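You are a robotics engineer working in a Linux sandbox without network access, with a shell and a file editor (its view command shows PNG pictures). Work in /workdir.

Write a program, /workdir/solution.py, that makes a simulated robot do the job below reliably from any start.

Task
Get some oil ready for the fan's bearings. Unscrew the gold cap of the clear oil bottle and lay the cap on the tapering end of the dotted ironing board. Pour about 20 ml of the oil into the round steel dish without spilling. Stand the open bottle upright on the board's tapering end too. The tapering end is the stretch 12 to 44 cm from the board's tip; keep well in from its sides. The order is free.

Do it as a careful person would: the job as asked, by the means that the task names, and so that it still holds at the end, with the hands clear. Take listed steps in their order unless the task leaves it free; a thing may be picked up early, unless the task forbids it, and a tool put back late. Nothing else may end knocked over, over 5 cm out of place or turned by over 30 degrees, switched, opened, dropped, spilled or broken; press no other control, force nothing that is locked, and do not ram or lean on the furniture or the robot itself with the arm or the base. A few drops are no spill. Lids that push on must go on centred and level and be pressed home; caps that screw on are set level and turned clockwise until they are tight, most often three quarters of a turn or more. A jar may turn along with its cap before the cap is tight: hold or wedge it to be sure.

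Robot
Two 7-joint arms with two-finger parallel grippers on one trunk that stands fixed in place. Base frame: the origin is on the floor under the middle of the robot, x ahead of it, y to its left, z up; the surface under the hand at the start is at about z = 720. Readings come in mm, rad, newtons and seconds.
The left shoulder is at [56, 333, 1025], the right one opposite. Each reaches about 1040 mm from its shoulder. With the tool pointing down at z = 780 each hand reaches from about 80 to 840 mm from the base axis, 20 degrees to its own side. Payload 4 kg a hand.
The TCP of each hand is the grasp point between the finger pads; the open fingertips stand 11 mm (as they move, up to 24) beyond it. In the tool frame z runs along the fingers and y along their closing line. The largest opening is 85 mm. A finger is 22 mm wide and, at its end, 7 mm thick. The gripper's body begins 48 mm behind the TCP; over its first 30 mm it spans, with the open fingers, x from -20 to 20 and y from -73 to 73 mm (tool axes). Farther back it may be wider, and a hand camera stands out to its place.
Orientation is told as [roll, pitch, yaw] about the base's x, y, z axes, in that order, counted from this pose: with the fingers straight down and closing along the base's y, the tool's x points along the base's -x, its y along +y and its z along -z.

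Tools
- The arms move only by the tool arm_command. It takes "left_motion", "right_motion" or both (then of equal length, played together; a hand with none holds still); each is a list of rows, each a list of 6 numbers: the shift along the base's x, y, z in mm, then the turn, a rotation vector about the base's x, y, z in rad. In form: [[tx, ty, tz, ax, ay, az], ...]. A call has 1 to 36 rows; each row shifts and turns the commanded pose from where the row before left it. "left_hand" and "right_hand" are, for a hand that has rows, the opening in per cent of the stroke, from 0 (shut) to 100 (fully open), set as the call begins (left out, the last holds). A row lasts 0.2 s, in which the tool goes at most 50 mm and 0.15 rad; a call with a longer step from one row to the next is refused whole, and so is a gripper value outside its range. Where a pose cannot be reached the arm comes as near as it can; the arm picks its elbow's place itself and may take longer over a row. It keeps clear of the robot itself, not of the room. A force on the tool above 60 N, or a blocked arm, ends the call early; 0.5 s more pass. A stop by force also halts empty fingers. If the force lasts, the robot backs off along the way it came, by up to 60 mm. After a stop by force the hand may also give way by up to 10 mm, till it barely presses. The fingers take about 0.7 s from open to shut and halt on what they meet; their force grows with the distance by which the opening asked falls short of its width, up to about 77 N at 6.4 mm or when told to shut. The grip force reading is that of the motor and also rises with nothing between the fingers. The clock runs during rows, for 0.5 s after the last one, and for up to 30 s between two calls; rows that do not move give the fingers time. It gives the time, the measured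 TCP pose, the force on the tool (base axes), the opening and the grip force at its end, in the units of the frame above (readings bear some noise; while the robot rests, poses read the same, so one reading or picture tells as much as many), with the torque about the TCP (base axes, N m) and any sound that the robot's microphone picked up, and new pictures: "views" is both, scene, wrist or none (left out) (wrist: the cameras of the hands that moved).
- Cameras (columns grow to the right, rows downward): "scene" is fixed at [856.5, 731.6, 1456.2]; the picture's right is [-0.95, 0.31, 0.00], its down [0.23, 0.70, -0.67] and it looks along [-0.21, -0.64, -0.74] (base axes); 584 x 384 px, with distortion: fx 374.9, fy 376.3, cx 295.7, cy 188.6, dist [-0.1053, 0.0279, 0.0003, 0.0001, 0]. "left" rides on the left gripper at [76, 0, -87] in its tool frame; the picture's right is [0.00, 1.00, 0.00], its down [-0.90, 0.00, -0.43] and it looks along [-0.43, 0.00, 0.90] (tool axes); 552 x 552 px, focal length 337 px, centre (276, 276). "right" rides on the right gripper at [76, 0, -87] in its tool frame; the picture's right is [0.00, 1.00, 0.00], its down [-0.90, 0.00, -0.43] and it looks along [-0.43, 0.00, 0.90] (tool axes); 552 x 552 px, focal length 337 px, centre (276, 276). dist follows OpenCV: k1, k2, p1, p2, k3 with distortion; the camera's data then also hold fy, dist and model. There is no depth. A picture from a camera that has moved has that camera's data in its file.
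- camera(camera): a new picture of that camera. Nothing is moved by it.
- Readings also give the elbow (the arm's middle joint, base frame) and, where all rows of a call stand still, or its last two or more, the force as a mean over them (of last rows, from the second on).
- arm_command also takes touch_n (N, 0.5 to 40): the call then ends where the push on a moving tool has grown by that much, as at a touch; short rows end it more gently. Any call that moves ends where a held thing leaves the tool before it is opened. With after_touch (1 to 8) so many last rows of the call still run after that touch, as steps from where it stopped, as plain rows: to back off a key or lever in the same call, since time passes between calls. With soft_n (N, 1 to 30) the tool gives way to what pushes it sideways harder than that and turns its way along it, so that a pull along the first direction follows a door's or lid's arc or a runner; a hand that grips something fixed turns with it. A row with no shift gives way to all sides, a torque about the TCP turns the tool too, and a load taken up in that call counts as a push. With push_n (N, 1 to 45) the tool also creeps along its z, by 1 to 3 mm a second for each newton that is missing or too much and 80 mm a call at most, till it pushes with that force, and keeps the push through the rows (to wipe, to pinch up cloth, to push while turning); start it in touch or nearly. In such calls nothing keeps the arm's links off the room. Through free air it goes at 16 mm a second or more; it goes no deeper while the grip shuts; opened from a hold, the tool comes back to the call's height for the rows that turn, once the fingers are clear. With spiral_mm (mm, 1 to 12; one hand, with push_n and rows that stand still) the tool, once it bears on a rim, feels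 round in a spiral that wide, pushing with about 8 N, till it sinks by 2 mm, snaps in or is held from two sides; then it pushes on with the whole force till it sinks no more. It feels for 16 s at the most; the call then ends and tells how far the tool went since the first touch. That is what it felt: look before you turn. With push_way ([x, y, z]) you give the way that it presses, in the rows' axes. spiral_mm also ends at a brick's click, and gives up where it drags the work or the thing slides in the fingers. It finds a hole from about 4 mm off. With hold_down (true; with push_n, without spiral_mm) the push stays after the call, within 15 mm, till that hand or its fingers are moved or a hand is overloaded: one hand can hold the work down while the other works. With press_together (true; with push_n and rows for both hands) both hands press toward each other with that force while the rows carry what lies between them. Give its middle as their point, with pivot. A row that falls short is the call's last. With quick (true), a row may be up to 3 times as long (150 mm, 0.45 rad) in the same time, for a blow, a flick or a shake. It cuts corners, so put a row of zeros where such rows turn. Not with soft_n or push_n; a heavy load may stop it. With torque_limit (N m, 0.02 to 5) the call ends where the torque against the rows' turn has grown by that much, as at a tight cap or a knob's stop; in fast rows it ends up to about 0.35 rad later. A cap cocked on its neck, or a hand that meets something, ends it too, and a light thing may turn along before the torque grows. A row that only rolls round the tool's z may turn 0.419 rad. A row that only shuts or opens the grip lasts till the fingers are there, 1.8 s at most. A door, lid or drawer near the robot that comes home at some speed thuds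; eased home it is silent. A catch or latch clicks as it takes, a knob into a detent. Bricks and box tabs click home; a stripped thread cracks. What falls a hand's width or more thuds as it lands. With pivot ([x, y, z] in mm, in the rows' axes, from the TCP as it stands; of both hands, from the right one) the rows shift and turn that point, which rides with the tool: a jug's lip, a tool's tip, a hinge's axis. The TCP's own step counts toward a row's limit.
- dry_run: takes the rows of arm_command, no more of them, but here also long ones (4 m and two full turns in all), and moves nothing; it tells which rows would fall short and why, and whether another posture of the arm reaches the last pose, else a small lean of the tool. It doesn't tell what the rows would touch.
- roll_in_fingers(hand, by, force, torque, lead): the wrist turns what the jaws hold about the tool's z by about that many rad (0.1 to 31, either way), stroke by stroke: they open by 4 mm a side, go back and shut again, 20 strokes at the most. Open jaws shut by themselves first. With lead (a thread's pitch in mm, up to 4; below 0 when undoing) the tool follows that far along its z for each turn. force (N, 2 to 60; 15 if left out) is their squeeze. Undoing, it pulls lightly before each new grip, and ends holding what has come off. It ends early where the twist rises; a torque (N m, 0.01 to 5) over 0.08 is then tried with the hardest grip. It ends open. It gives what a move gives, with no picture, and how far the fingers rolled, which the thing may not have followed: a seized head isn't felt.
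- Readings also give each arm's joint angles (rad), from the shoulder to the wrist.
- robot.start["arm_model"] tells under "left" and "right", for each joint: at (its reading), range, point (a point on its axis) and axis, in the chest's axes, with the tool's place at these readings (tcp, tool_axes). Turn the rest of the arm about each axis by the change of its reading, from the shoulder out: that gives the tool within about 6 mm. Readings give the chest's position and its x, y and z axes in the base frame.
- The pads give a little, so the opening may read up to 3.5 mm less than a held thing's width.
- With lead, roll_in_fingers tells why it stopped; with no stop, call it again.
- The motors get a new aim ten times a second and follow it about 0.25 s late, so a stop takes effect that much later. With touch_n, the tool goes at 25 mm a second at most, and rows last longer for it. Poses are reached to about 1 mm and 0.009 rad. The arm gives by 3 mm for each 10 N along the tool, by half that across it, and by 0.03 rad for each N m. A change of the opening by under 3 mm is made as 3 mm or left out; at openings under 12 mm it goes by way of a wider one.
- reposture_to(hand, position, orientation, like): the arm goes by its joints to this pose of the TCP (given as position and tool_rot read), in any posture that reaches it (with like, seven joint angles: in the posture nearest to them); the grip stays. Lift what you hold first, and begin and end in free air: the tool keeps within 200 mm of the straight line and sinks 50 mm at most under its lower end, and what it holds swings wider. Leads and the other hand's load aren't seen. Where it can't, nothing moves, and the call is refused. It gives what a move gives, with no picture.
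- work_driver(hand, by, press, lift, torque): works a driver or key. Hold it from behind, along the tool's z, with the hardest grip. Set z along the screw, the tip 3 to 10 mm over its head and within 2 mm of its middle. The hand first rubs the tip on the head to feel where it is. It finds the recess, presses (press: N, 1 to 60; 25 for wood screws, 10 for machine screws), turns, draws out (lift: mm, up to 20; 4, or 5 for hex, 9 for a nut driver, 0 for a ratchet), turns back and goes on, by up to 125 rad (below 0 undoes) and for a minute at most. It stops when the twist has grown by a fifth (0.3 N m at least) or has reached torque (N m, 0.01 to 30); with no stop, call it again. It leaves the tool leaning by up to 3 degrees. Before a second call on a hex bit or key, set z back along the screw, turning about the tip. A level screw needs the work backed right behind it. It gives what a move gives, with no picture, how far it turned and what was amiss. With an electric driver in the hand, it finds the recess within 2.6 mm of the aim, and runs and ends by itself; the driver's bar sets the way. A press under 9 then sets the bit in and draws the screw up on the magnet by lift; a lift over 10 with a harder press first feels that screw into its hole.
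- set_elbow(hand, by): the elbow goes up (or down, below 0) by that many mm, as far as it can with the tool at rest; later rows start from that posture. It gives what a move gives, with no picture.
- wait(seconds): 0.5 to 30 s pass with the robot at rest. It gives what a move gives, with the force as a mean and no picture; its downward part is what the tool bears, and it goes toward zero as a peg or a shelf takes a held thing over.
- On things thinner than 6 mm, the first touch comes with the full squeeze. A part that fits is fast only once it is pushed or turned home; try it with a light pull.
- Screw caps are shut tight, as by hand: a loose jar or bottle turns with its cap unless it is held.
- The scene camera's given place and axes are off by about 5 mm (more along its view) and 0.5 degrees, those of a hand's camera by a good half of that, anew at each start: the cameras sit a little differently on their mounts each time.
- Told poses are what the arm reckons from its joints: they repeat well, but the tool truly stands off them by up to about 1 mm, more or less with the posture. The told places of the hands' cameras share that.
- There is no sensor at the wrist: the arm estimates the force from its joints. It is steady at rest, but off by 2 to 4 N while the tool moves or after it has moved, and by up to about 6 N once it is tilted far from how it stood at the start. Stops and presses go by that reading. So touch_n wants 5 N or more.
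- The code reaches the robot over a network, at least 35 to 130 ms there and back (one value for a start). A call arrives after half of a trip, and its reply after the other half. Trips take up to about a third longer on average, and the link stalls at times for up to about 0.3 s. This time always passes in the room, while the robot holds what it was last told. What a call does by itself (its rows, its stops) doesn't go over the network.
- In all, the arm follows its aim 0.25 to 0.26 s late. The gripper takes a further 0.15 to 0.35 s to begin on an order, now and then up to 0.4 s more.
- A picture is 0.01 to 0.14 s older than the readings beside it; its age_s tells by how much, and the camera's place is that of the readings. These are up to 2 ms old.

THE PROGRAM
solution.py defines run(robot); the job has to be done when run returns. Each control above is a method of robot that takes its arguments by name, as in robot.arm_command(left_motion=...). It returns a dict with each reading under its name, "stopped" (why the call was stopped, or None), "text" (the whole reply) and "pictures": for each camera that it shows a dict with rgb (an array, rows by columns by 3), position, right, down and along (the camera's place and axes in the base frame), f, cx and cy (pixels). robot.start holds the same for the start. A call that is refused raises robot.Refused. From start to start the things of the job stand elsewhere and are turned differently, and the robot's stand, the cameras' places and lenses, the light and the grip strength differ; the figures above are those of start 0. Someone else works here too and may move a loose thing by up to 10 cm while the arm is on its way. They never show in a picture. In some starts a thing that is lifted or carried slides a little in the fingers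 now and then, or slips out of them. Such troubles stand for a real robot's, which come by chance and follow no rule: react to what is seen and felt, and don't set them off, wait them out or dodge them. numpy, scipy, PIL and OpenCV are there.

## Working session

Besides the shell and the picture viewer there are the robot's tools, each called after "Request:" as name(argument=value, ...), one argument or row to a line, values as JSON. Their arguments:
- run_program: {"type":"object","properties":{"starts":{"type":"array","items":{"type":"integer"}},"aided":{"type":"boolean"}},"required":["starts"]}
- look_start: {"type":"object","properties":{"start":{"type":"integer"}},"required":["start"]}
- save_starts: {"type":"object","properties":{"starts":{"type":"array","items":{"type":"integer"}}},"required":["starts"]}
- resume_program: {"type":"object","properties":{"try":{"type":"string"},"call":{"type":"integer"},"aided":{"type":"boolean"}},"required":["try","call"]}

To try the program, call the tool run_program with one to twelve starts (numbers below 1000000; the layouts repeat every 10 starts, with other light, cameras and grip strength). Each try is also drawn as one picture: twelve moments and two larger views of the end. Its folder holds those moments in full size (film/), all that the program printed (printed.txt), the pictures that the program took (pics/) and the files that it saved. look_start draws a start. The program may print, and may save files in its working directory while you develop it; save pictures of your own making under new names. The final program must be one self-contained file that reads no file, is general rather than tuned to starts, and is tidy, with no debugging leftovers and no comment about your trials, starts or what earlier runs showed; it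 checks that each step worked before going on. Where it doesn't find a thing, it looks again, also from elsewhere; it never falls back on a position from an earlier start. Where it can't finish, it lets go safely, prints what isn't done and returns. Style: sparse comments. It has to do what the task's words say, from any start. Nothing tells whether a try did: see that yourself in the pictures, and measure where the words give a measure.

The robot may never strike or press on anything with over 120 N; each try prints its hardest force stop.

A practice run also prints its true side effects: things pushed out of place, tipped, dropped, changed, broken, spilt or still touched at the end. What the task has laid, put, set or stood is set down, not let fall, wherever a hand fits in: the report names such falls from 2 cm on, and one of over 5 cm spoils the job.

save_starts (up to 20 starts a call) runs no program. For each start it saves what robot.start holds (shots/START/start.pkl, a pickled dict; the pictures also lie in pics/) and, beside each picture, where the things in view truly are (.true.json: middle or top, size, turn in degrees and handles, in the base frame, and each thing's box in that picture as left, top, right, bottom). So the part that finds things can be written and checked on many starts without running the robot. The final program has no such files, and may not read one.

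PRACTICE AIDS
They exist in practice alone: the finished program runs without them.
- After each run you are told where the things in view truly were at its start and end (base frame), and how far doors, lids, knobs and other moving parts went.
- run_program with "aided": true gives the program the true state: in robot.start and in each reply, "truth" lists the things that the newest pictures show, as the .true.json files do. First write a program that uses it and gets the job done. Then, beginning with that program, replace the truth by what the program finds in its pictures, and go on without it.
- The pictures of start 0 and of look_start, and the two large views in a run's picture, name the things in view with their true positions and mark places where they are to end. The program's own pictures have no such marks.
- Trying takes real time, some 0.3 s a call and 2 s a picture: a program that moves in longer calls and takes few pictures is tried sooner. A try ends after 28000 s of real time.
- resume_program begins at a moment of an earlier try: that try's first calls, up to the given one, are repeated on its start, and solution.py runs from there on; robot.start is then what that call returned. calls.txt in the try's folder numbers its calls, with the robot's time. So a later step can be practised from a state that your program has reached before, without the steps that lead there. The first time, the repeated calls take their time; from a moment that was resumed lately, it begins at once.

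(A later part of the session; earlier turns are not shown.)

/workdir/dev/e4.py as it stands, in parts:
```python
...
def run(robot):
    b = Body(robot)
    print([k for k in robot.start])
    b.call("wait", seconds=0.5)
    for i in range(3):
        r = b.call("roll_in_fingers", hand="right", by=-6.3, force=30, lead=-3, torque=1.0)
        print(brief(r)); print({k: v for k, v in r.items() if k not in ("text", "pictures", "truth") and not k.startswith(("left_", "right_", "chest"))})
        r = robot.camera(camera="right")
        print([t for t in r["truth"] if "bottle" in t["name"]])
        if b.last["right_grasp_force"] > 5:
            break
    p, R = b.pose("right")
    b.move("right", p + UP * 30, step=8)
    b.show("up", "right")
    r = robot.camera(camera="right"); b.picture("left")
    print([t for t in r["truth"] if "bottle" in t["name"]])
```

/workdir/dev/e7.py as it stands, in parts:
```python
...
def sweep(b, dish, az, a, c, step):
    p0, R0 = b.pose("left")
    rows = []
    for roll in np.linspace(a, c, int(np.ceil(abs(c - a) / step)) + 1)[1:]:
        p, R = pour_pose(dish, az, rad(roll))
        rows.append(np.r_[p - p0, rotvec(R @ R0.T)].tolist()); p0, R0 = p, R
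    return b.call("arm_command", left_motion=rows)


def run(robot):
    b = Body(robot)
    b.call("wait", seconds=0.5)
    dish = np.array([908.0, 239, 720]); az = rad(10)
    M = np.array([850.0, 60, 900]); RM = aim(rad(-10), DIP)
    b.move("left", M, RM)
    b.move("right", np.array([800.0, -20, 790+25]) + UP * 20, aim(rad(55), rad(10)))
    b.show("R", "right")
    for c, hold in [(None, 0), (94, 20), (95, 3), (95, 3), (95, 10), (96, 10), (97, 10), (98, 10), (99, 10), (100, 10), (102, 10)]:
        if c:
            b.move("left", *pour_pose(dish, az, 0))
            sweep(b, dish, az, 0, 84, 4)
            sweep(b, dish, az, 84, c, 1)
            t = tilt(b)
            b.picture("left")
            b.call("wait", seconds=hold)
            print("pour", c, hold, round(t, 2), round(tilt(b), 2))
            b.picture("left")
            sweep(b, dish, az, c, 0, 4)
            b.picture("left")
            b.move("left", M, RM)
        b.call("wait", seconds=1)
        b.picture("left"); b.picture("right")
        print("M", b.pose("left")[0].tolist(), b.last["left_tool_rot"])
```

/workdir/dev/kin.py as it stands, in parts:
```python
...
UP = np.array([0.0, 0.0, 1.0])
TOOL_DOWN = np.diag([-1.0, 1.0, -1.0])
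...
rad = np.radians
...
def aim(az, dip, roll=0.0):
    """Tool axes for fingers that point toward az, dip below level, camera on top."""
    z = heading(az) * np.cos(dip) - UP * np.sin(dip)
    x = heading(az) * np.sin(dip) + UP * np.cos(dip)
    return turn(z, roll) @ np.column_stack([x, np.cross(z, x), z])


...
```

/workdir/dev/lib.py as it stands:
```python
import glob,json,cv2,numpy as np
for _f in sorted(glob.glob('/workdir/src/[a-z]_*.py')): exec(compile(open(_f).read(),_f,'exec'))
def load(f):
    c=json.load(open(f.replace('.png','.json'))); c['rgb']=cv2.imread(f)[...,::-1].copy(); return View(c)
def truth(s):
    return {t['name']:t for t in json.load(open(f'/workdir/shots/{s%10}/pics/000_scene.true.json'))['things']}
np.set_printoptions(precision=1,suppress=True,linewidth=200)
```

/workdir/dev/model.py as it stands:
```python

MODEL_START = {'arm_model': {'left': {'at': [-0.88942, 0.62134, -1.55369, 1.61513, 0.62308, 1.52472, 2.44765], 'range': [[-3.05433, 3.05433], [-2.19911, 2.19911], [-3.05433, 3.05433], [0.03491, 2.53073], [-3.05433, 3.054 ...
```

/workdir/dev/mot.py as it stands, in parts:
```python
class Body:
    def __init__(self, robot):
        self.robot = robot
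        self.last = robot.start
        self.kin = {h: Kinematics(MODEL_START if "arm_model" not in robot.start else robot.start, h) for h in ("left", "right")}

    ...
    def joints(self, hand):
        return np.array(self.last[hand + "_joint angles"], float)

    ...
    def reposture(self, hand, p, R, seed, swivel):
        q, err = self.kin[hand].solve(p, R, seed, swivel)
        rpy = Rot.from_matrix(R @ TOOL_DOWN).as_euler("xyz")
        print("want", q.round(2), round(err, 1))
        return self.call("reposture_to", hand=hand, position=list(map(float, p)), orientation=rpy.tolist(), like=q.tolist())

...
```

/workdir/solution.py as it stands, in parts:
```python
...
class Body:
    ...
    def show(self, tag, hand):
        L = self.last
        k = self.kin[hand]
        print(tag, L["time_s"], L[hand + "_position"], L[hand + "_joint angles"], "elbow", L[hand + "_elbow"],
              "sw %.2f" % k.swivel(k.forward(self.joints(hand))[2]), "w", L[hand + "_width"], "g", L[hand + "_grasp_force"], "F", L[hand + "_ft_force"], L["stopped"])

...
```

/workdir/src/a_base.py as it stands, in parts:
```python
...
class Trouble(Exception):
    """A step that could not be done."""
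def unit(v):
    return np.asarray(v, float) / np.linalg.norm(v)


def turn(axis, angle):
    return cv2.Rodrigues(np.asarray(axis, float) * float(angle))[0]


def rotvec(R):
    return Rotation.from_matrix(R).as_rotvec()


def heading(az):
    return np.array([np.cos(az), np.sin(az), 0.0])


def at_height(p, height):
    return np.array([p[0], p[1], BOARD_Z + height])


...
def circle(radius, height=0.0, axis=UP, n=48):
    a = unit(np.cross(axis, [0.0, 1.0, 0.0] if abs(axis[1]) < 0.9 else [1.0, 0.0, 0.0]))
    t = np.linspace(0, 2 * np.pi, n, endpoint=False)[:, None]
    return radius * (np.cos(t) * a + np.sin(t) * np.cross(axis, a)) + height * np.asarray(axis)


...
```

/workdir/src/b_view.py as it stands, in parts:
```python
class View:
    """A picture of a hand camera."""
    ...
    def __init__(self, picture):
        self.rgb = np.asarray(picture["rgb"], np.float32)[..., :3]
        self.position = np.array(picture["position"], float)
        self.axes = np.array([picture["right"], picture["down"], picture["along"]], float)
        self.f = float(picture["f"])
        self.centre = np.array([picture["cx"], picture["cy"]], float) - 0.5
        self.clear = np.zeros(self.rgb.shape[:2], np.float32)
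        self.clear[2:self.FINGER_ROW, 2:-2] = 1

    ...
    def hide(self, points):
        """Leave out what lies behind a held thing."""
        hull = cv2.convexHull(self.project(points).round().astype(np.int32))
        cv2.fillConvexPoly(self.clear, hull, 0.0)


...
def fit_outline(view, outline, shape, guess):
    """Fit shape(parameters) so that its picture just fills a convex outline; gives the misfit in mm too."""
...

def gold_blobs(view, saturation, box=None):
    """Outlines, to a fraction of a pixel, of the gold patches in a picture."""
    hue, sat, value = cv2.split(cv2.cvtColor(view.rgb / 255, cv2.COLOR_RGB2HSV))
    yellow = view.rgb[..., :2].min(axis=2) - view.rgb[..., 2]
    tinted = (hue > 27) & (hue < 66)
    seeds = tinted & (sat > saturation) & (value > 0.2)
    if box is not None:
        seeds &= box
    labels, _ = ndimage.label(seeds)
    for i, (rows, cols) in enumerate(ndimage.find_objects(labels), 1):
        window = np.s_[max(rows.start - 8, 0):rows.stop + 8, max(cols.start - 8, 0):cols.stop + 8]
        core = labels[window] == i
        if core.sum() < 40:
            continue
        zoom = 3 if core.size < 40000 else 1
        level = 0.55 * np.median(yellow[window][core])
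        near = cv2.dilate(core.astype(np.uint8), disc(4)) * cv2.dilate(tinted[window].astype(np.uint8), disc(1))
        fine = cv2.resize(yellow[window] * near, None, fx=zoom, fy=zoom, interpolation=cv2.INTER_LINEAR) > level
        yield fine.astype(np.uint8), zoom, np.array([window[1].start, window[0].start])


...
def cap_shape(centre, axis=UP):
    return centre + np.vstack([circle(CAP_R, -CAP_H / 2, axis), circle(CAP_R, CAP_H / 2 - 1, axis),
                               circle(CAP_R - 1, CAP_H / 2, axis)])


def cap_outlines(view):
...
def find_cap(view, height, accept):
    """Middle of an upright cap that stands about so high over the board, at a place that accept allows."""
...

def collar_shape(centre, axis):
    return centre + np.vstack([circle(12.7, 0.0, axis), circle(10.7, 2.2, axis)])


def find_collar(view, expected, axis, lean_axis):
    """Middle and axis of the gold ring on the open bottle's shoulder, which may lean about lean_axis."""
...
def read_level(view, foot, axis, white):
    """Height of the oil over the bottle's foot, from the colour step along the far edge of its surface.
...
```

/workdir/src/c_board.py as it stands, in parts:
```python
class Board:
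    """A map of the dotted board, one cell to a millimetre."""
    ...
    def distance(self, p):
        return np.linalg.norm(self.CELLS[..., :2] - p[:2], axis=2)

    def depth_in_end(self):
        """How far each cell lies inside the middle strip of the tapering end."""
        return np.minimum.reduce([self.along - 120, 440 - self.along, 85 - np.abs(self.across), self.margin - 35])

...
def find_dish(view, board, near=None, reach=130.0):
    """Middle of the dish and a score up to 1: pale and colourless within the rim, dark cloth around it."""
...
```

```bash
cd /workdir/src; cat > d_arm.py <<'E'
class Arm:
    WRIST, NEAREST, FARTHEST = 309.0, 340.0, 718.0

    def __init__(self, robot, readings, hand):
        self.robot, self.readings, self.hand = robot, readings, hand
        model = robot.start["arm_model"][hand]
        chest = np.array(robot.start["chest axes"], float).T
        origin = np.array(robot.start["chest position"], float)
        self.zero = np.array(model["at"])
        self.low, self.high = np.array(model["range"]).T
        self.points = np.array(model["point"]) @ chest.T + origin
        self.axes = np.array([unit(chest @ axis) for axis in model["axis"]])
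        self.tcp = chest @ model["tcp"] + origin
        self.tool = Rotation.from_matrix(chest @ np.array(model["tool_axes"]).T).as_matrix()
        self.shoulder = self.points[1]
        self.camera_shift = np.zeros(3)

    def read(self, name):
        return np.array(self.readings[f"{self.hand}_{name}"], float)

    @property
    def p(self):
        return self.read("position")

    @property
    def R(self):
        return Rotation.from_euler("xyz", self.read("tool_rot")).as_matrix() @ TOOL_DOWN

    def holds(self, width):
        return abs(self.read("width") - width) < 4.5 and self.read("grasp_force") > 8

    def forward(self, q):
        """Tool pose, and the elbow's angle round the shoulder-wrist line (0 on top, below 0 to the right)."""
        R, t, points = np.eye(3), np.zeros(3), []
        for point, axis, angle in zip(self.points, self.axes, q - self.zero):
            points.append(R @ point + t)
            R = R @ turn(axis, angle)
            t = points[-1] - R @ point
        line, elbow = unit(points[5] - points[1]), points[3] - points[1]
        left = unit(np.cross(UP, line))
        return R @ self.tcp + t, R @ self.tool, np.arctan2(elbow @ left, elbow @ np.cross(line, left))

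    def solve(self, p, R, seed, swivel):
        def residual(q):
            tp, tR, now = self.forward(q)
            return np.r_[tp - p, 300 * cv2.Rodrigues(tR @ R.T)[0].ravel(), 30 * (now - swivel)]
        low, high = self.low + 0.05, self.high - 0.05
        fit = least_squares(residual, np.clip(seed, low + 1e-3, high - 1e-3), bounds=(low, high), max_nfev=80)
        return fit.x if np.linalg.norm(fit.fun) < 3 else None

    def spare_reach(self, p, R):
        span = np.linalg.norm(p - self.WRIST * R[:, 2] - self.shoulder, axis=-1)
        return np.minimum(span - self.NEAREST, self.FARTHEST - span)

    def bearing(self, p):
        return np.arctan2(p[1] - self.shoulder[1], p[0] - self.shoulder[0])

    def call(self, name, **arguments):
        reply = getattr(self.robot, name)(**arguments)
        self.readings.update(reply)
        return reply

    def rest(self, seconds):
        self.call("wait", seconds=seconds)

    def look(self):
        view = View(self.robot.camera(camera=self.hand)["pictures"][self.hand])
        view.position += self.R @ self.camera_shift
        return view

    def follow(self, poses, **options):
        rows = [np.r_[p1 - p0, rotvec(R1 @ R0.T)].tolist()
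                for (p0, R0), (p1, R1) in zip([(self.p, self.R)] + poses, poses)]
        for first in range(0, len(rows), 36):
            stopped = self.call("arm_command", **{self.hand + "_motion": rows[first:first + 36]}, **options)["stopped"]
            if stopped:
                return stopped
        return None

    def line(self, p, R, step, spin):
        p0, R0 = self.p, self.R
        twist = rotvec(R @ R0.T)
        n = int(np.ceil(max(np.linalg.norm(p - p0) / step, np.linalg.norm(twist) / spin, 1)))
        shares = np.cumsum([1.0] if n == 1 else [0.5] + [1.0] * (n - 1) + [0.5]) / n
        return [(p0 + s * (p - p0), turn(twist, s) @ R0) for s in shares]

    def move(self, p, R=None, step=30.0, spin=0.1):
        R = self.R if R is None else R
        for _ in range(2):
            stopped = self.follow(self.line(p, R, step, spin))
            if np.linalg.norm(self.p - p) < 5 and np.linalg.norm(rotvec(R @ self.R.T)) < 0.04:
                return
            print("move short", self.hand, p, self.p, stopped, self.read("joint angles"))  #DBG
        raise Trouble(f"the {self.hand} hand did not get to {p.round()}: {stopped}")

    def touch_down(self, depth):
        """Sink by at most depth; tells whether the hand or its load met something."""
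        return bool(self.follow(self.line(self.p - depth * UP, self.R, 2.0, 0.1), touch_n=5))

    def open_to(self, width):
        self.call("arm_command", **{self.hand + "_motion": [[0.0] * 6], self.hand + "_hand": min(width / 0.85, 100)})

    def take_posture(self, q):
        p, R, _ = self.forward(np.array(q, float))
        self.repose(p, R, q)

    def change_posture(self, p, R, seed, swivel):
        q = self.solve(p, R, np.array(seed, float), swivel)
        if q is None:
            raise Trouble(f"the {self.hand} arm has no posture for {p.round()}")
        self.repose(p, R, q)

    def repose(self, p, R, q):
        angles = Rotation.from_matrix(R @ TOOL_DOWN).as_euler("xyz")
        reply = self.call("reposture_to", hand=self.hand, position=p.tolist(), orientation=angles.tolist(),
                          like=[float(angle) for angle in q])
        if np.linalg.norm(self.p - p) > 15:
            raise Trouble(f"the {self.hand} arm could not change its posture: {reply['stopped']}")


E
cd ../dev; cat > t8.py <<'E'
from lib import *
import pickle
np.set_printoptions(precision=2)
class Rb: start=pickle.load(open('/workdir/shots/0/start.pkl','rb'))
L=Arm(Rb,dict(Rb.start),'left'); Rr=Arm(Rb,dict(Rb.start),'right')
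D=rad(12); seed=np.array([0.8,1.2,0.9,1.3,0,-0.7,-0.8])
def sh(tag,a,p,R,sd,sw):
    q=a.solve(np.array(p,float),R,np.array(sd,float),sw); print(tag,np.array(p).round(),'spare %.0f'%a.spare_reach(np.array(p),R),q)
sh('survey',L,[590,270,1087],aim(0,rad(58)),[0.9,0.15,0.8,1.4,-0.3,0.9,0.3],-.9)
sh('survey',L,[590,60,1087],aim(0,rad(58)),[0.9,0.15,0.8,1.4,-0.3,0.9,0.3],-.9)
sh('ready',L,[790,120,980],aim(rad(-10),D),seed,-.9)
for b in [(660,150),(682,112),(699,40),(777,168),(873,1),(1003,49),(1040,-20),(900,-60),(780,300)]:
    b=at_height(b,68); az0=L.bearing(b)
    for off in range(0,70,5):
        R=aim(az0+rad(off),D)
        if min(L.spare_reach(b-80*R[:,2]+UP*170,R),L.spare_reach(b-80*R[:,2],R))>0: break
    print('--',b,round(np.degrees(az0)),off)
    for p in (b-80*R[:,2]+UP*170,b): sh('  ',L,p,R,seed,-.9)
for h in [(690,-80),(705,-185)]: sh('hold',L,at_height(h,68),aim(rad(-45),D),seed,-.9)
for d in [(908,239),(900,355),(951,87),(820,420),(1000,100),(750,150)]:
    for az in (-15,0,15):
        sh('pour %d'%az,L,at_height(d,88)-77*heading(rad(az+90)),aim(rad(az),D,-rad(100)),seed-[0,0,0,0,0,0,1.7],-.9)
sh('park',Rr,[560,-330,1000],aim(rad(60),rad(90)),[0.3,1,0,.8,0,1.5,0],-.3)
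for az in (-10,60,130): sh('over',Rr,[690,-80,890],aim(rad(az),rad(90)),[0.3,1,0,.8,0,1.5,0],-.3)
sh('regr',Rr,[690,-80,860],aim(rad(70),rad(45)),[0.3,1,0,.8,0,1.5,0],-.3)
sh('look',Rr,[730,40,950],aim(rad(40),rad(45)),[0.3,1,0,.8,0,1.5,0],-.3)
sh('lay',Rr,[820,170,746],aim(rad(33),rad(45)),[0.3,1,0,.8,0,1.5,0],-.3)
sh('lay',Rr,[840,70,746],aim(rad(27),rad(45)),[0.3,1,0,.8,0,1.5,0],-.3)
E
python t8.py
```

```text
survey [ 590  270 1087] spare 156 [ 1.21  0.62  1.73  1.73 -0.94  1.08  0.67]
survey [ 590   60 1087] spare 155 [ 1.42  0.68  1.47  1.46 -0.68  1.03  0.  ]
ready [790 120 980] spare 126 [ 0.99  1.1   1.09  1.84  0.15 -0.8  -1.01]
-- [660. 150. 788.] -17 30
   [584. 132. 975.] spare 17 [ 1.6   1.05  1.14  2.21 -0.89 -0.45 -0.37]
   [660. 150. 788.] spare 95 [ 1.27  1.46  0.83  1.94 -0.95 -0.66 -0.59]
-- [682. 112. 788.] -19 25
   [604. 104. 975.] spare 18 [ 1.55  1.05  1.14  2.21 -0.56 -0.54 -0.63]
   [682. 112. 788.] spare 105 [ 1.24  1.46  0.83  1.91 -0.78 -0.73 -0.67]
-- [699.  40. 788.] -25 15
   [622.  53. 975.] spare 14 [ 1.45  1.05  1.14  2.22 -0.14 -0.79 -0.89]
   [699.  40. 788.] spare 116 [ 1.19  1.46  0.84  1.87 -0.48 -0.9  -0.79]
-- [777. 168. 788.] -13 0
   [701. 186. 975.] spare 20 [ 0.95  1.05  1.14  2.2   0.24 -1.22 -0.98]
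   [777. 168. 788.] spare 130 [ 0.78  1.46  0.84  1.82 -0.13 -1.19 -0.86]
-- [873.   1. 788.] -22 0
   [801.  30. 975.] spare 162 [ 0.98  1.13  1.06  1.71  0.27 -0.87 -1.07]
   [873.   1. 788.] spare 113 [ 0.8   1.51  0.87  1.27 -0.08 -0.78 -0.86]
-- [1003.   49.  788.] -17 0
   [928.  72. 975.] spare 109 [ 0.73  1.22  1.    1.26  0.35 -0.61 -1.19]
   [1003.   49.  788.] spare 10 [ 0.51  1.64  0.89  0.63 -0.06 -0.37 -0.87]
-- [1040.  -20.  788.] -20 0
   [966.   6. 975.] spare 53 [ 0.67  1.3   0.97  0.95  0.47 -0.44 -1.34]
   [1040.  -20.  788.] spare -45 None
-- [900. -60. 788.] -25 0
   [829. -27. 975.] spare 167 [ 0.96  1.17  1.03  1.51  0.29 -0.76 -1.11]
   [900. -60. 788.] spare 66 [ 0.78  1.55  0.88  1.02 -0.07 -0.62 -0.86]
-- [780. 300. 788.] -3 0
   [702. 304. 975.] spare 5 [ 0.78  1.05  1.15  2.25  0.24 -1.26 -0.97]
   [780. 300. 788.] spare 116 [ 0.61  1.46  0.84  1.87 -0.14 -1.23 -0.86]
hold [690. -80. 788.] spare 156 [ 0.98  1.46  0.85  1.72  0.11 -1.37 -0.86]
hold [ 705. -185.  788.] spare 159 [ 1.09  1.48  0.86  1.48  0.04 -1.06 -0.89]
pour -15 [888. 165. 808.] spare 149 [ 0.63  1.45  0.88  1.43  0.02 -0.95 -2.65]
pour 0 [908. 162. 808.] spare 122 [ 0.73  1.47  0.88  1.31 -0.37 -0.58 -2.44]
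pour 15 [928. 165. 808.] spare 69 [ 0.75  1.52  0.89  1.05 -1.45 -0.35 -1.47]
pour -15 [880. 281. 808.] spare 164 [ 0.43  1.45  0.88  1.49  0.16 -1.15 -2.67]
pour 0 [900. 278. 808.] spare 152 [ 0.57  1.45  0.88  1.45 -0.14 -0.81 -2.59]
pour 15 [920. 281. 808.] spare 112 [ 0.64  1.48  0.88  1.26 -0.71 -0.45 -2.17]
pour -15 [931.  13. 808.] spare 68 [ 0.74  1.52  0.89  1.04 -0.19 -0.51 -2.53]
pour 0 [951.  10. 808.] spare 26 [ 0.76  1.58  0.89  0.76 -1.5  -0.27 -1.34]
pour 15 [971.  13. 808.] spare -38 None
pour -15 [800. 346. 808.] spare 146 [ 0.34  1.42  0.87  1.76  0.22 -1.46 -2.61]
pour 0 [820. 343. 808.] spare 146 [ 0.52  1.42  0.87  1.76 -0.07 -1.13 -2.62]
pour 15 [840. 346. 808.] spare 179 [ 0.65  1.43  0.88  1.64 -0.42 -0.74 -2.48]
pour -15 [980.  26. 808.] spare 28 [ 0.61  1.58  0.89  0.78 -0.14 -0.38 -2.56]
pour 0 [1000.   23.  808.] spare -11 [ 0.59  1.67  0.92  0.38 -2.18 -0.28 -0.62]
pour 15 [1020.   26.  808.] spare -72 None
pour -15 [730.  76. 808.] spare 109 [ 1.02  1.42  0.86  1.9  -0.23 -1.09 -2.61]
pour 0 [750.  73. 808.] spare 155 [ 1.13  1.42  0.87  1.73 -0.62 -0.68 -2.39]
pour 15 [770.  76. 808.] spare 157 [ 1.15  1.45  0.88  1.47 -1.48 -0.46 -1.63]
park [ 560 -330 1000] spare 143 [-0.3   0.54 -0.5   1.35  0.26  1.32  0.84]
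over [690 -80 890] spare 17 [ 0.3   1.07 -0.3   0.62  0.26  1.47 -0.64]
over [690 -80 890] spare 17 [ 0.3   1.07 -0.3   0.62  0.26  1.47  0.58]
over [690 -80 890] spare 17 [ 0.3   1.07 -0.3   0.62  0.26  1.47  1.8 ]
regr [690 -80 860] spare 158 [-0.12  0.92 -0.36  1.42 -0.77  0.63  1.76]
look [730  40 950] spare 145 [ 0.21  0.79 -0.4   1.37  0.22  0.27  0.12]
lay [820 170 746] spare 21 [ 0.51  1.38 -0.27  0.68  0.56  0.33 -0.33]
lay [840  70 746] spare 55 [ 0.37  1.3  -0.29  0.91  0.89  0.23 -0.66]
```

```bash
cd /workdir/src; python - <<'E'
s=open('b_view.py').read()
s=s.replace('''def collar_shape(''','''def find_held_cap(view, expected, axis, lean_axis):
    """Middle and axis of the cap on the held bottle, which may lean about lean_axis."""
    for outline, guess in cap_outlines(view):
        if np.linalg.norm(guess - expected) < 50:
            x, misfit = fit_outline(view, outline, lambda x: cap_shape(x[:3], turn(lean_axis, x[3] / 50) @ axis),
                                    np.r_[guess, 0.0])
            if misfit < 0.4:
                return x[:3], turn(lean_axis, x[3] / 50) @ axis
    return None


def collar_shape(''')
s=s.replace("def gold_blobs(view, saturation, box=None):","def gold_blobs(view, saturation):").replace("""    if box is not None:
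        seeds &= box
""","")
open('b_view.py','w').write(s)
E
cat > e_pour.py <<'E'
def oil_kept(tilt, head):
    """Upright level of the oil that stays in the tilted bottle when it stands head over the lip."""
    heights = np.arange(2.5, BOTTLE_H, 1.0)
    radii = np.interp(heights, [96, 103, 110], [OIL_R, 15.5, 8.3])
    surface = BOTTLE_H * np.cos(tilt) - radii[-1] * np.sin(tilt) + head
    chord = np.clip((surface - heights * np.cos(tilt)) / (radii * np.sin(tilt)), -1, 1)
    areas = radii ** 2 * (np.arccos(-chord) + chord * np.sqrt(1 - chord ** 2))
    return areas.sum() / (np.pi * OIL_R ** 2)


E
cd ../dev; cat > t9.py <<'E'
from lib import *
for t,l in [(91.4,27.7),(92.1,24),(93.15,20.8),(94.05,15.7),(95.06,15.4),(96.2,9.8),(97.06,9.2)]: pass
for t in (80,85,88,90,91,92,93,94,95,96,97,98,99,101): print(t,[round(oil_kept(rad(t),h),1) for h in (2,3,4,5)])
E
python t9.py; grep -h "^pour" ../runs/009_start0/printed.txt
```

```text
80 [np.float64(78.3), np.float64(81.7), np.float64(85.0), np.float64(88.1)]
85 [np.float64(54.3), np.float64(58.3), np.float64(62.3), np.float64(66.3)]
88 [np.float64(38.9), np.float64(42.9), np.float64(46.9), np.float64(50.9)]
90 [np.float64(29.0), np.float64(32.8), np.float64(36.7), np.float64(40.7)]
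91 [np.float64(24.3), np.float64(28.0), np.float64(31.8), np.float64(35.6)]
92 [np.float64(19.8), np.float64(23.3), np.float64(27.0), np.float64(30.8)]
93 [np.float64(15.7), np.float64(19.0), np.float64(22.4), np.float64(26.1)]
94 [np.float64(11.9), np.float64(14.9), np.float64(18.2), np.float64(21.6)]
95 [np.float64(8.6), np.float64(11.3), np.float64(14.3), np.float64(17.5)]
96 [np.float64(6.1), np.float64(8.3), np.float64(10.9), np.float64(13.8)]
97 [np.float64(4.5), np.float64(6.2), np.float64(8.3), np.float64(10.7)]
98 [np.float64(3.3), np.float64(4.7), np.float64(6.4), np.float64(8.4)]
99 [np.float64(2.4), np.float64(3.5), np.float64(5.0), np.float64(6.7)]
101 [np.float64(1.2), np.float64(2.0), np.float64(3.0), np.float64(4.3)]
pour 94 20 91.31 91.31
pour 95 3 92.12 92.1
pour 95 3 92.23 92.23
pour 95 10 92.51 92.51
pour 96 10 93.15 93.15
pour 97 10 94.05 94.05
pour 98 10 95.06 95.06
pour 99 10 96.18 96.18
pour 100 10 97.06 97.06
pour 102 10 99.04 99.04
```

```bash
cd /workdir/src; cat > f_job.py <<'E'
class Job:
    DOSE = 20.0
    BOTTLE_DIP, CAP_DIP = rad(12), rad(48)
    GRASP_AT, GRASP_DEPTH, CARRY = 68.0, 6.0, 45.0
    HOLD_AZ, CAP_AZ = rad(-45), rad(70)

    def __init__(self, robot):
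        readings = dict(robot.start)
        self.left, self.right = Arm(robot, readings, "left"), Arm(robot, readings, "right")
        self.board = self.dish = self.cap = None
        self.capped = True
        self.foot = self.spine = None       # of the held bottle, in the left tool's axes
        self.to_do = ["unscrew the cap", "lay the cap down", "pour the oil", "stand the bottle"]

    def run(self):
        bottle = self.survey()
        self.take_bottle(bottle)
        self.set_bottle_down(self.work_place(bottle), self.HOLD_AZ)
        self.unscrew()
        self.to_do.pop(0)
        self.lay_cap()
        self.to_do.pop(0)
        home = self.home_place()
        self.pour(home)
        self.to_do.pop(0)
        self.leave_bottle()
        self.to_do.pop(0)

    # Looking round

    def survey(self):
        left, right = self.left, self.right
        right.move(np.array([540.0, -380.0, 1060.0]))
        right.change_posture(np.array([560.0, -360.0, 1020.0]), aim(rad(60), rad(90)), [-0.3, 0.5, -0.5, 1.3, 0.3, 1.3, 0.8], -0.3)
        # The fan stands by the left shoulder: the elbow goes over it and then stays on the inside.
        q = left.read("joint angles")
        q[1] = 0.15
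        left.take_posture(q)
        left.take_posture([0.9, 0.15, 0.8, 1.4, -0.3, 0.9, 0.3])
        left.change_posture(np.array([600.0, 290.0, 1087.0]), aim(0, rad(59)), left.read("joint angles"), -0.9)
        views = [left.look()]
        left.move(np.array([600.0, 50.0, 1087.0]))
        views.append(left.look())
        self.board = Board(views)
        self.dish, score = max((find_dish(view, self.board) for view in views), key=lambda found: found[1])
        if score < 0.55:
            raise Trouble("the dish was not found")
        caps = [find_cap(view, CAP_AT, self.board.holds) for view in views]
        left.change_posture(np.array([790.0, 120.0, 980.0]), aim(rad(-12), self.BOTTLE_DIP), [1.0, 1.1, 1.1, 1.8, 0.1, -0.8, -1.0], -0.9)
        caps.append(find_cap(left.look(), CAP_AT, self.board.holds))
        caps = [cap for cap in caps if cap is not None]
        dbg(self, "survey", self.board.tip, self.dish, round(score, 2), caps)  #DBG
        return at_height(caps[-1], 0) if caps else self.search_bottle()

    def search_bottle(self):
        left = self.left
        left.move(np.r_[left.p[:2], 980.0])
        for x, y, az, dip in [(760, 120, -12, 30), (720, 60, -35, 30), (760, 200, 15, 30), (640, 120, 15, 40), (640, 0, -10, 40)]:
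            left.move(np.array([x, y, 1000.0]), aim(rad(az), rad(dip)))
            cap = find_cap(left.look(), CAP_AT, self.board.holds)
            if cap is not None:
                return at_height(cap, 0)
        raise Trouble("the bottle was not found")

    # The bottle in the left hand

    def grasp_pose(self, foot, az):
        return foot + self.GRASP_AT * UP - self.GRASP_DEPTH * heading(az), aim(az, self.BOTTLE_DIP)

    def approach_az(self, foot):
        """From the shoulder's side, or turned so far that the wrist is not cramped."""
        for az in self.left.bearing(foot) + rad(np.arange(0, 60, 5)):
            p, R = self.grasp_pose(foot, az)
            wrist = p - (85 + Arm.WRIST) * R[:, 2] - self.left.shoulder
            if np.linalg.norm(wrist[:2]) > Arm.NEAREST:
                break
        return az

    def take_bottle(self, foot):
        left = self.left
        for _ in range(6):
            az = self.approach_az(foot)
            left.open_to(85)
            p, R = self.grasp_pose(foot, az)
            left.move(np.r_[(p - 85 * R[:, 2])[:2], max(left.p[2], 930.0)], R)
            for back, up in [(85, 65), (80, 0), (55, 0), (30, 0), (0, 0)]:
                left.move(p - back * R[:, 2] + up * UP, R, step=20)
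                cap = find_cap(left.look(), CAP_AT, self.board.holds)
                dbg(self, "approach", back, cap) if cap is None or np.linalg.norm((cap - foot)[:2]) > 6 else None  #DBG
                if cap is None or np.linalg.norm((cap - foot)[:2]) > (25 if up else 10):
                    break
                foot = at_height(cap, 0)
                p, R = self.grasp_pose(foot, az)
            else:
                if self.grip_bottle():
                    return
                left.open_to(85)
            left.move(left.p - max(80 - back, 0) * R[:, 2], step=20)
            left.move(np.r_[left.p[:2], 930.0])
            foot = self.search_bottle() if cap is None else at_height(cap, 0)
        raise Trouble("the bottle could not be taken")

    def grip_bottle(self):
        """Shut on the standing bottle, whose known height and centring also true up the camera."""
        left = self.left
        left.open_to(30)
        if not left.holds(2 * BOTTLE_R):
            return False
        p, R = left.p, left.R
        self.foot, self.spine = R.T @ (at_height(p + self.GRASP_DEPTH * unit(R[:, 2] * [1, 1, 0]), 0) - p), R.T @ UP
        seen = self.see_held_bottle()
        if seen is None:
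            return False
        foot = seen[0] + self.marker_at() * (seen[1] - self.spine)
        shift = self.spine * (self.spine @ (self.foot - foot)) - foot * [0, 1, 0]
        left.camera_shift += shift
        self.foot = foot + shift
        dbg(self, "gripped", left.camera_shift, self.foot, np.degrees(seen[1][2] - self.spine[2]).round(1))  #DBG
        return True

    def marker_at(self):
        return CAP_AT if self.capped else COLLAR_AT

    def see_held_bottle(self, view=None):
        """Foot and axis of the bottle in the tool's axes."""
        view, p, R = view or self.left.look(), self.left.p, self.left.R
        expected = p + R @ (self.foot + self.marker_at() * self.spine)
        seen = (find_held_cap if self.capped else find_collar)(view, expected, R @ self.spine, R[:, 1])
        if seen is None:
            return None
        return R.T @ (seen[0] - self.marker_at() * seen[1] - p), R.T @ seen[1]

    def check_bottle(self, view=None):
        """Follow the bottle if it has slid in the fingers."""
        if not self.left.holds(2 * BOTTLE_R):
            dbg(self, "LOST")  #DBG
            raise Trouble("the bottle has left the hand")
        seen = self.see_held_bottle(view)
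        if seen is None:
            dbg(self, "UNSEEN")  #DBG
            return
        moved = seen[0] - self.foot + self.marker_at() * (seen[1] - self.spine)
        if np.linalg.norm(moved[[0, 2]]) > 1.0 or np.linalg.norm(seen[1] - self.spine) > rad(2):
            dbg(self, "SLID", moved, np.degrees(seen[1][2] - self.spine[2]).round(1))  #DBG
            self.foot, self.spine = seen

    def bottle_pose(self, foot, az):
        R = aim(az, np.clip(np.arctan2(-self.spine[2], self.spine[0]), rad(4), rad(28)))
        return foot - R @ self.foot, R

    def bottle_foot(self):
        return self.left.p + self.left.R @ self.foot

    def carry_bottle(self, place, az):
        left = self.left
        foot = self.bottle_foot()
        if foot[2] < BOARD_Z + self.CARRY - 5:
            left.move(left.p + (BOARD_Z + self.CARRY - foot[2]) * UP, step=10)
            self.check_bottle()
        left.move(*self.bottle_pose(at_height(place, self.CARRY), az), step=22, spin=0.07)
        self.check_bottle()

    def set_bottle_down(self, place, az):
        left = self.left
        self.carry_bottle(place, az)
        left.move(*self.bottle_pose(at_height(place, 8), az), step=12)
        touched = left.touch_down(18)
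        dbg(self, "set down", touched, self.bottle_foot(), left.read("ft_force"))  #DBG
        if not touched:
            raise Trouble("the bottle did not meet the board")

    def work_place(self, bottle):
        """Where the right hand can stand straight over the cap."""
        board = self.board
        room = board.room(board.free | (board.distance(bottle) < 35))
        spare = self.right.spare_reach(board.CELLS + (CAP_AT + 45) * UP, TOOL_DOWN)
        merit = np.minimum.reduce([room, board.margin - 10, 45 + 3 * spare, np.full(room.shape, 55.0)])
        place, best = board.best(merit - 0.01 * board.along)
        dbg(self, "work place", place, round(best, 1))  #DBG
        return place

    # The cap

    def sight_cap(self):
        """Find the cap's axis from two sides, so that the camera's own offset drops out."""
        right = self.right
        cap = self.bottle_foot() + CAP_AT * UP
        right.move(cap + [-40, -110, 70], aim(rad(10), rad(90)), spin=0.14)
        rows, seen = [], []
        for az in rad([0, 125, 60]):
            right.move(cap + 45 * UP, aim(az, rad(90)), spin=0.14)
            found = find_cap(right.look(), CAP_AT, lambda centre: np.linalg.norm(centre - cap) < 30)
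            if found is not None:
                rows.append(np.hstack([np.eye(2), -right.R[:2, :2]]))
                seen.append(found)
        if len(seen) < 2:
            raise Trouble("the right hand could not see the cap")
        x = np.linalg.lstsq(np.vstack(rows), np.array(seen)[:, :2].ravel(), rcond=None)[0]
        right.camera_shift += [x[2], x[3], np.mean(seen, axis=0)[2] - BOARD_Z - CAP_AT]
        shift = self.left.R.T @ (at_height(x, CAP_AT) - cap)
        dbg(self, "sight", x, right.camera_shift, shift, (np.vstack(rows) @ x - np.array(seen)[:, :2].ravel()))  #DBG
        self.left.camera_shift += shift
        self.foot = self.foot + shift
        return at_height(x, CAP_AT)

    def unscrew(self):
        left, right = self.left, self.right
        cap = self.sight_cap()
        right.open_to(42)
        right.move(cap + 10 * UP, step=10)
        for _ in range(4):
            reply = right.call("roll_in_fingers", hand="right", by=-6.5, force=30, lead=-3, torque=1.0)
            dbg(self, "roll", reply["stopped"], right.p - cap, right.read("width"), right.read("grasp_force"))  #DBG
            if right.holds(2 * CAP_R):
                return
        raise Trouble("the cap does not come off")

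    def cap_pose(self, cap, az):
        return cap + 14 * UP - 7 * heading(az), aim(az, self.CAP_DIP)

    def take_loose_cap(self):
        """Leave the loose cap on the neck and take it again at a slant, with which the hand reaches farther."""
        left, right = self.left, self.right
        right.touch_down(10)
        right.open_to(42)
        right.move(right.p + 45 * UP, step=15)
        neck = self.bottle_foot() + CAP_AT * UP
        cap = find_cap(left.look(), CAP_AT, lambda centre: np.linalg.norm(centre - neck) < 25)
        if cap is None:
            raise Trouble("the cap is no longer on the neck")
        p, R = self.cap_pose(cap, self.CAP_AZ)
        right.move(p - 45 * R[:, 2] + 10 * UP, aim(self.CAP_AZ, rad(90)), spin=0.14)
        right.move(p - 45 * R[:, 2], R)
        right.move(p, R, step=10)
        right.open_to(19)
        right.move(p + 35 * UP, step=8)
        self.capped = False
        dbg(self, "cap up", cap - neck, right.read("width"), right.read("grasp_force"))  #DBG
        if not right.holds(2 * CAP_R):
            raise Trouble("the cap was not taken")
        self.check_bottle()

    def overlook(self):
        """The right hand's view of the tapering end."""
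        right = self.right
        middle = self.board.tip + 280 * self.board.axis
        az = right.bearing(middle)
        right.move(at_height(middle - 200 * heading(az), 215), aim(az, self.CAP_DIP))
        view = right.look()
        view.hide(right.p + circle(22, 15, right.R[:, 2]))
        self.board.free = Board.read(view)[0]
        dish, score = find_dish(view, self.board)
        dbg(self, "overlook", dish, round(score, 2))  #DBG
        if score > 0.55:
            self.dish = dish
        return view

    def lay_cap(self):
        left, right, board = self.left, self.right, self.board
        self.take_loose_cap()
        right.move(right.p + [-30, -100, 10])
        self.carry_bottle(board.tip + 55 * board.axis, rad(20))
        self.overlook()
        az = right.bearing(board.tip + 380 * board.axis)
        spare = right.spare_reach(*self.cap_pose(board.CELLS + CAP_H / 2 * UP, az))
        merit = np.minimum.reduce([board.depth_in_end(), board.room(board.free) - 5, 40 + 2 * spare,
                                   board.distance(self.dish) - DISH_R - 20])
        place, best = board.best(np.minimum(merit, 45) + 0.02 * board.along)
        p, R = self.cap_pose(at_height(place, CAP_H / 2), az)
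        right.move(p + 60 * UP, R)
        right.move(p + 8 * UP, R, step=15)
        touched = right.touch_down(18)
        dbg(self, "cap down", place, round(best, 1), touched, right.p - p, right.read("width"))  #DBG
        right.open_to(42)
        right.move(right.p + 50 * UP - 25 * heading(az), step=15)
        self.cap = find_cap(self.overlook(), CAP_H / 2, board.holds)
        dbg(self, "cap laid", self.cap)  #DBG
        if self.cap is None or board.at(board.depth_in_end(), self.cap) < 5:
            raise Trouble("the cap does not lie on the tapering end")
        right.move(np.array([600.0, -250.0, 980.0]))

    # The oil

    def home_place(self):
        board = self.board
        room = board.room(board.free)
        merit = np.minimum.reduce([board.depth_in_end(), room + 5, board.distance(self.cap) - 30,
                                   board.distance(self.dish) - DISH_R - 15])
        behind = np.roll(room, -45, axis=0)
        place, best = board.best(np.minimum(merit, 45) + 0.3 * np.minimum(behind, 30) + 0.05 * merit)
        dbg(self, "home", place, round(best, 1))  #DBG
        return place

    def level(self):
        left = self.left
        readings = []
        for _ in range(4):
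            left.rest(1.5)
            view = left.look()
            self.check_bottle(view)
            level, clearness = read_level(view, self.bottle_foot(), left.R @ self.spine, self.board.white)
            readings.append((clearness, level))
            dbg(self, "level", round(level, 1), round(clearness, 3), rec(self, view))  #DBG
            if clearness > 0.02:
                break
        return max(readings)[1]

    def pour_pose(self, az, roll):
        R = aim(az, self.BOTTLE_DIP, -roll)
        spine, mouth = R @ self.spine, R @ (self.foot + BOTTLE_H * self.spine)
        p = self.dish - 12 * heading(az + np.pi / 2) - mouth
        lowest = (R @ self.foot)[2] - BOTTLE_R * np.hypot(*spine[:2])
        p[2] = BOARD_Z + max(91 - mouth[2], self.CARRY - lowest, 88)
        return p, R

    def roll_for(self, tilt):
        return brentq(lambda roll: (aim(0, self.BOTTLE_DIP, -roll) @ self.spine)[2] - np.cos(tilt), rad(30), rad(150))

    def sweep(self, az, start, end, step):
        rolls = np.linspace(start, end, int(np.ceil(abs(end - start) / rad(step))) + 1)[1:]
        stopped = self.left.follow([self.pour_pose(az, roll) for roll in rolls])
        if stopped:
            raise Trouble(f"the pouring hand was stopped: {stopped}")

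    def tip_bottle(self, tilt, seconds):
        left = self.left
        az = left.bearing(self.dish - [0, 77, 0]) + rad(3)
        p, R = self.pour_pose(az, 0.0)
        self.carry_bottle(p + R @ self.foot, az)
        left.move(p, R)
        ready, full = self.roll_for(rad(72)), self.roll_for(tilt)
        self.sweep(az, 0.0, ready, 5)
        view = left.look()
        view.hide(left.p + (self.foot + np.vstack([circle(21, 0, self.spine), circle(21, 135, self.spine)])) @ left.R.T)
        dish, score = find_dish(view, self.board, self.dish)
        dbg(self, "dish at pour", dish - self.dish, round(score, 2))  #DBG
        self.sweep(az, ready, self.roll_for(rad(86)), 3)
        self.sweep(az, self.roll_for(rad(86)), full, 0.5)
        left.rest(seconds)
        reached = np.arccos((left.R @ self.spine)[2])
        self.sweep(az, full, ready, 3)
        left.rest(1.0)
        self.sweep(az, ready, 0.0, 5)
        return reached

    def pour(self, home):
        az = self.left.bearing(home)
        self.set_bottle_down(home, az)
        first = level = self.level()
        goal = first - self.DOSE / ML_PER_MM
        tilt = 0.0
        for _ in range(6):
            wanted = max(goal + 1.0, 4.0)
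            if tilt:
                tilt += rad(np.clip((level - goal) / 4.5, 0.5, 2.5))
            else:
                tilt = brentq(lambda angle: oil_kept(angle, 4.6) - wanted, rad(70), rad(115))
            reached = self.tip_bottle(tilt, 5.0)
            self.set_bottle_down(home, az)
            level = self.level()
            dbg(self, "poured", np.degrees([tilt, reached]).round(2), round((first - level) * ML_PER_MM, 1))  #DBG
            if (first - level) * ML_PER_MM > self.DOSE - 2.2:
                return
        raise Trouble(f"only {(first - level) * ML_PER_MM:.0f} ml came out")

    def leave_bottle(self):
        left = self.left
        foot, R = self.bottle_foot(), left.R
        left.open_to(46)
        left.open_to(70)
        left.move(left.p - 60 * R[:, 2], step=15)
        seen = find_collar(left.look(), foot + COLLAR_AT * UP, UP, R[:, 1])
        dbg(self, "left", foot, seen)  #DBG
        left.move(left.p - 30 * R[:, 2] + 110 * UP)
        if seen is None or abs(seen[0][2] - BOARD_Z - COLLAR_AT) > 8:
            raise Trouble("the bottle was not seen standing")


def run(robot):
    job = Job(robot)
    try:
        job.run()
    except (Trouble, robot.Refused) as trouble:
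        print(f"Stopped: {trouble}. Not done: {', '.join(job.to_do)}.")
E
cat > ../dev/dbg.py <<'E'


np.set_printoptions(precision=1, suppress=True, linewidth=250)
LOG = []


def dbg(job, tag, *things):
    L = job.left
    q = L.read("joint angles")
    line = "%5.1f %s " % (L.readings["time_s"], tag) + " ".join(str(t) for t in things if t is not None) + " sw%.1f" % L.forward(q)[2]
    open("log.txt", "a").write(line + "\n")
    if tag.isupper() or tag in ("poured", "approach"):
        print(line)


def rec(job, view):
    import pickle
    LOG.append(dict(rgb=view.rgb.astype("u1"), position=view.position, right=view.axes[0], down=view.axes[1], along=view.axes[2], f=view.f, cx=276, cy=276,
                    foot=job.bottle_foot(), axis=job.left.R @ job.spine, white=job.board.white))
    pickle.dump(LOG, open("levels.pkl", "wb"))
E
cat > ../dev/build.sh <<'E'
#!/bin/bash
cd /workdir
if [ "$1" = final ]; then cat src/[a-z]_*.py | grep -v '#DBG' > solution.py; else cat src/[a-z]_*.py dev/dbg.py > solution.py; fi
python -m py_compile solution.py && wc -l solution.py
E
chmod +x ../dev/build.sh; ../dev/build.sh
```

```text
881 solution.py
```

Request:
run_program(
  starts=[21,23],
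)

```text
start 21: the program ran to its end; ended at 145 s after 64 calls; force stops 0; side effects: oil bottle is still touched; picture: runs/011_start21/film.png
truly, at the start (base frame, mm): oil bottle middle [1001.0, 38.0, 786.0], turned 32.0 degrees; ironing board nose top [845.0, 240.0, 720.0], turned -90.0 degrees; steel parts dish middle [918.0, 313.0, 733.0], turned -96.0 degrees; fan motor middle [303.0, 491.0, 1073.0], turned to -0.0 degrees (shut -42.0, open 42.0); tilt neck middle [271.0, 467.0, 996.0], turned to 25.0 degrees (shut 0.0, open 25.0); motor cover middle [247.0, 449.0, 1106.0], turned -53.0 degrees; swing knob middle [353.0, 528.0, 1118.0], slid to 0.0 (shut 0.0, open 9.0); motor shaft middle [225.0, 432.0, 1119.0], turned to -0.0 degrees (shut 0.0, open 360.0); speed dial middle [313.0, 436.0, 861.0], turned to 0.0 degrees (shut 0.0, open 135.0); fan column middle [284.0, 475.0, 772.0], slid to -0.0 (shut -100.0, open 150.0); fan cord middle [357.0, 492.0, 749.0]; fan plug middle [308.0, 563.0, 761.0], turned -160.0 degrees
truly, at the end (base frame, mm): oil bottle middle [816.0, 457.0, 831.0], turned 69.0 degrees; ironing board nose top [845.0, 240.0, 720.0], turned -90.0 degrees; steel parts dish middle [918.0, 313.0, 733.0], turned -96.0 degrees; grease tin lid middle [790.0, 45.0, 737.0], turned -90.0 degrees; oil bottle cap middle [805.0, 117.0, 732.0], turned -84.0 degrees; grease tin middle [790.0, 45.0, 730.0], turned -90.0 degrees; cross-head screwdriver middle [782.0, 271.0, 733.0], turned 76.0 degrees; pink rag middle [769.0, -24.0, 722.0], its own corners [[694.0, -35.0, 720.0], [745.0, -92.0, 721.0], [835.0, -10.0, 720.0], [801.0, 41.0, 720.0]], 100% lying open; cover screw middle [847.0, 83.0, 723.0], turned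 -80.0 degrees; cover screw middle [853.0, 72.0, 723.0], turned -73.0 degrees; cover screw middle [856.0, 61.0, 723.0], turned -65.0 degrees; belt buckle middle [1221.0, 471.0, 945.0], turned -90.0 degrees
truly, parts that move: fan motor turns from -42 (shut) to 42 (open) degrees: -0 at the start, -0 to -0 on the way, -0 at the end; tilt neck turns from 0 (shut) to 25 (open) degrees: 25 at the start, 25 to 25 on the way, 25 at the end; swing knob slides from 0 (shut) to 9 (open) mm: 0 at the start, 0 to 0 on the way, 0 at the end; motor shaft turns from 0 (shut) to 360 (open) degrees: -0 at the start, -0 to -0 on the way, -0 at the end; speed dial turns from 0 (shut) to 135 (open) degrees: 0 at the start, 0 to 0 on the way, 0 at the end; fan column slides from -100 (shut) to 150 (open) mm: -0 at the start, -0 to -0 on the way, -0 at the end; rim ring clip turns from 0 (shut) to 80 (open) degrees: 80 at the start, 80 to 80 on the way, 80 at the end; door bolt slides from 0 (shut) to 34 (open) mm: 0 at the start, 0 to 0 on the way, 0 at the end
Stopped: the cap does not lie on the tapering end. Not done: lay the cap down, pour the oil, stand the bottle.

start 23: the program ran to its end; ended at 138 s after 60 calls; force stops 0; side effects: oil bottle is still touched; oil bottle/cap is still touched; picture: runs/011_start23/film.png
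truly, at the start (base frame, mm): oil bottle middle [682.0, 112.0, 786.0], turned 139.0 degrees; ironing board nose top [845.0, 240.0, 720.0], turned -90.0 degrees; steel parts dish middle [932.0, 220.0, 733.0], turned 115.0 degrees; fan motor middle [303.0, 491.0, 1073.0], turned to -0.0 degrees (shut -42.0, open 42.0); swing knob middle [353.0, 528.0, 1118.0], slid to 0.0 (shut 0.0, open 9.0); motor cover middle [247.0, 449.0, 1106.0], turned -53.0 degrees; tilt neck middle [271.0, 467.0, 996.0], turned to 25.0 degrees (shut 0.0, open 25.0); motor shaft middle [225.0, 432.0, 1119.0], turned to -0.0 degrees (shut 0.0, open 360.0); speed dial middle [313.0, 436.0, 861.0], turned to 0.0 degrees (shut 0.0, open 135.0); fan column middle [283.0, 475.0, 772.0], slid to -0.0 (shut -100.0, open 150.0); fan cord middle [357.0, 492.0, 749.0]; oil bottle cap middle [682.0, 112.0, 844.0], turned 140.0 degrees; fan plug middle [308.0, 563.0, 761.0], turned -160.0 degrees
truly, at the end (base frame, mm): oil bottle middle [811.0, 452.0, 827.0], turned 155.0 degrees; ironing board nose top [845.0, 240.0, 720.0], turned -90.0 degrees; steel parts dish middle [932.0, 220.0, 733.0], turned 115.0 degrees; oil bottle cap middle [811.0, 122.0, 732.0], turned 4.0 degrees; cover screw middle [847.0, 83.0, 723.0], turned -80.0 degrees; grease tin lid middle [790.0, 45.0, 737.0], turned -90.0 degrees; cover screw middle [853.0, 72.0, 723.0], turned -73.0 degrees; cover screw middle [856.0, 61.0, 723.0], turned -65.0 degrees; cross-head screwdriver middle [782.0, 271.0, 733.0], turned 76.0 degrees; pink rag middle [769.0, -24.0, 722.0], its own corners [[694.0, -35.0, 720.0], [745.0, -92.0, 721.0], [835.0, -10.0, 720.0], [801.0, 41.0, 720.0]], 100% lying open; belt buckle middle [1221.0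, 471.0, 945.0], turned -90.0 degrees
truly, parts that move: fan motor turns from -42 (shut) to 42 (open) degrees: -0 at the start, -0 to -0 on the way, -0 at the end; swing knob slides from 0 (shut) to 9 (open) mm: 0 at the start, 0 to 0 on the way, 0 at the end; tilt neck turns from 0 (shut) to 25 (open) degrees: 25 at the start, 25 to 25 on the way, 25 at the end; motor shaft turns from 0 (shut) to 360 (open) degrees: -0 at the start, -0 to -0 on the way, -0 at the end; speed dial turns from 0 (shut) to 135 (open) degrees: 0 at the start, 0 to 0 on the way, 0 at the end; fan column slides from -100 (shut) to 150 (open) mm: -0 at the start, -0 to -0 on the way, -0 at the end; rim ring clip turns from 0 (shut) to 80 (open) degrees: 80 at the start, 80 to 80 on the way, 80 at the end
127.3 SLID [-8.1  0.1 -9.3] -6.0 sw-1.2
move short right [802.  115.4 754. ] [802.8 116.7 765.6] None [ 0.6  1.2  0.1  0.9 -0.3  0.2  0.2]
move short right [802.  115.4 754. ] [803.7 116.9 765.4] None [ 0.6  1.2  0.1  0.9 -0.3  0.2  0.2]
Stopped: the right hand did not get to [802. 115. 754.]: None. Not done: lay the cap down, pour the oil, stand the bottle.
```

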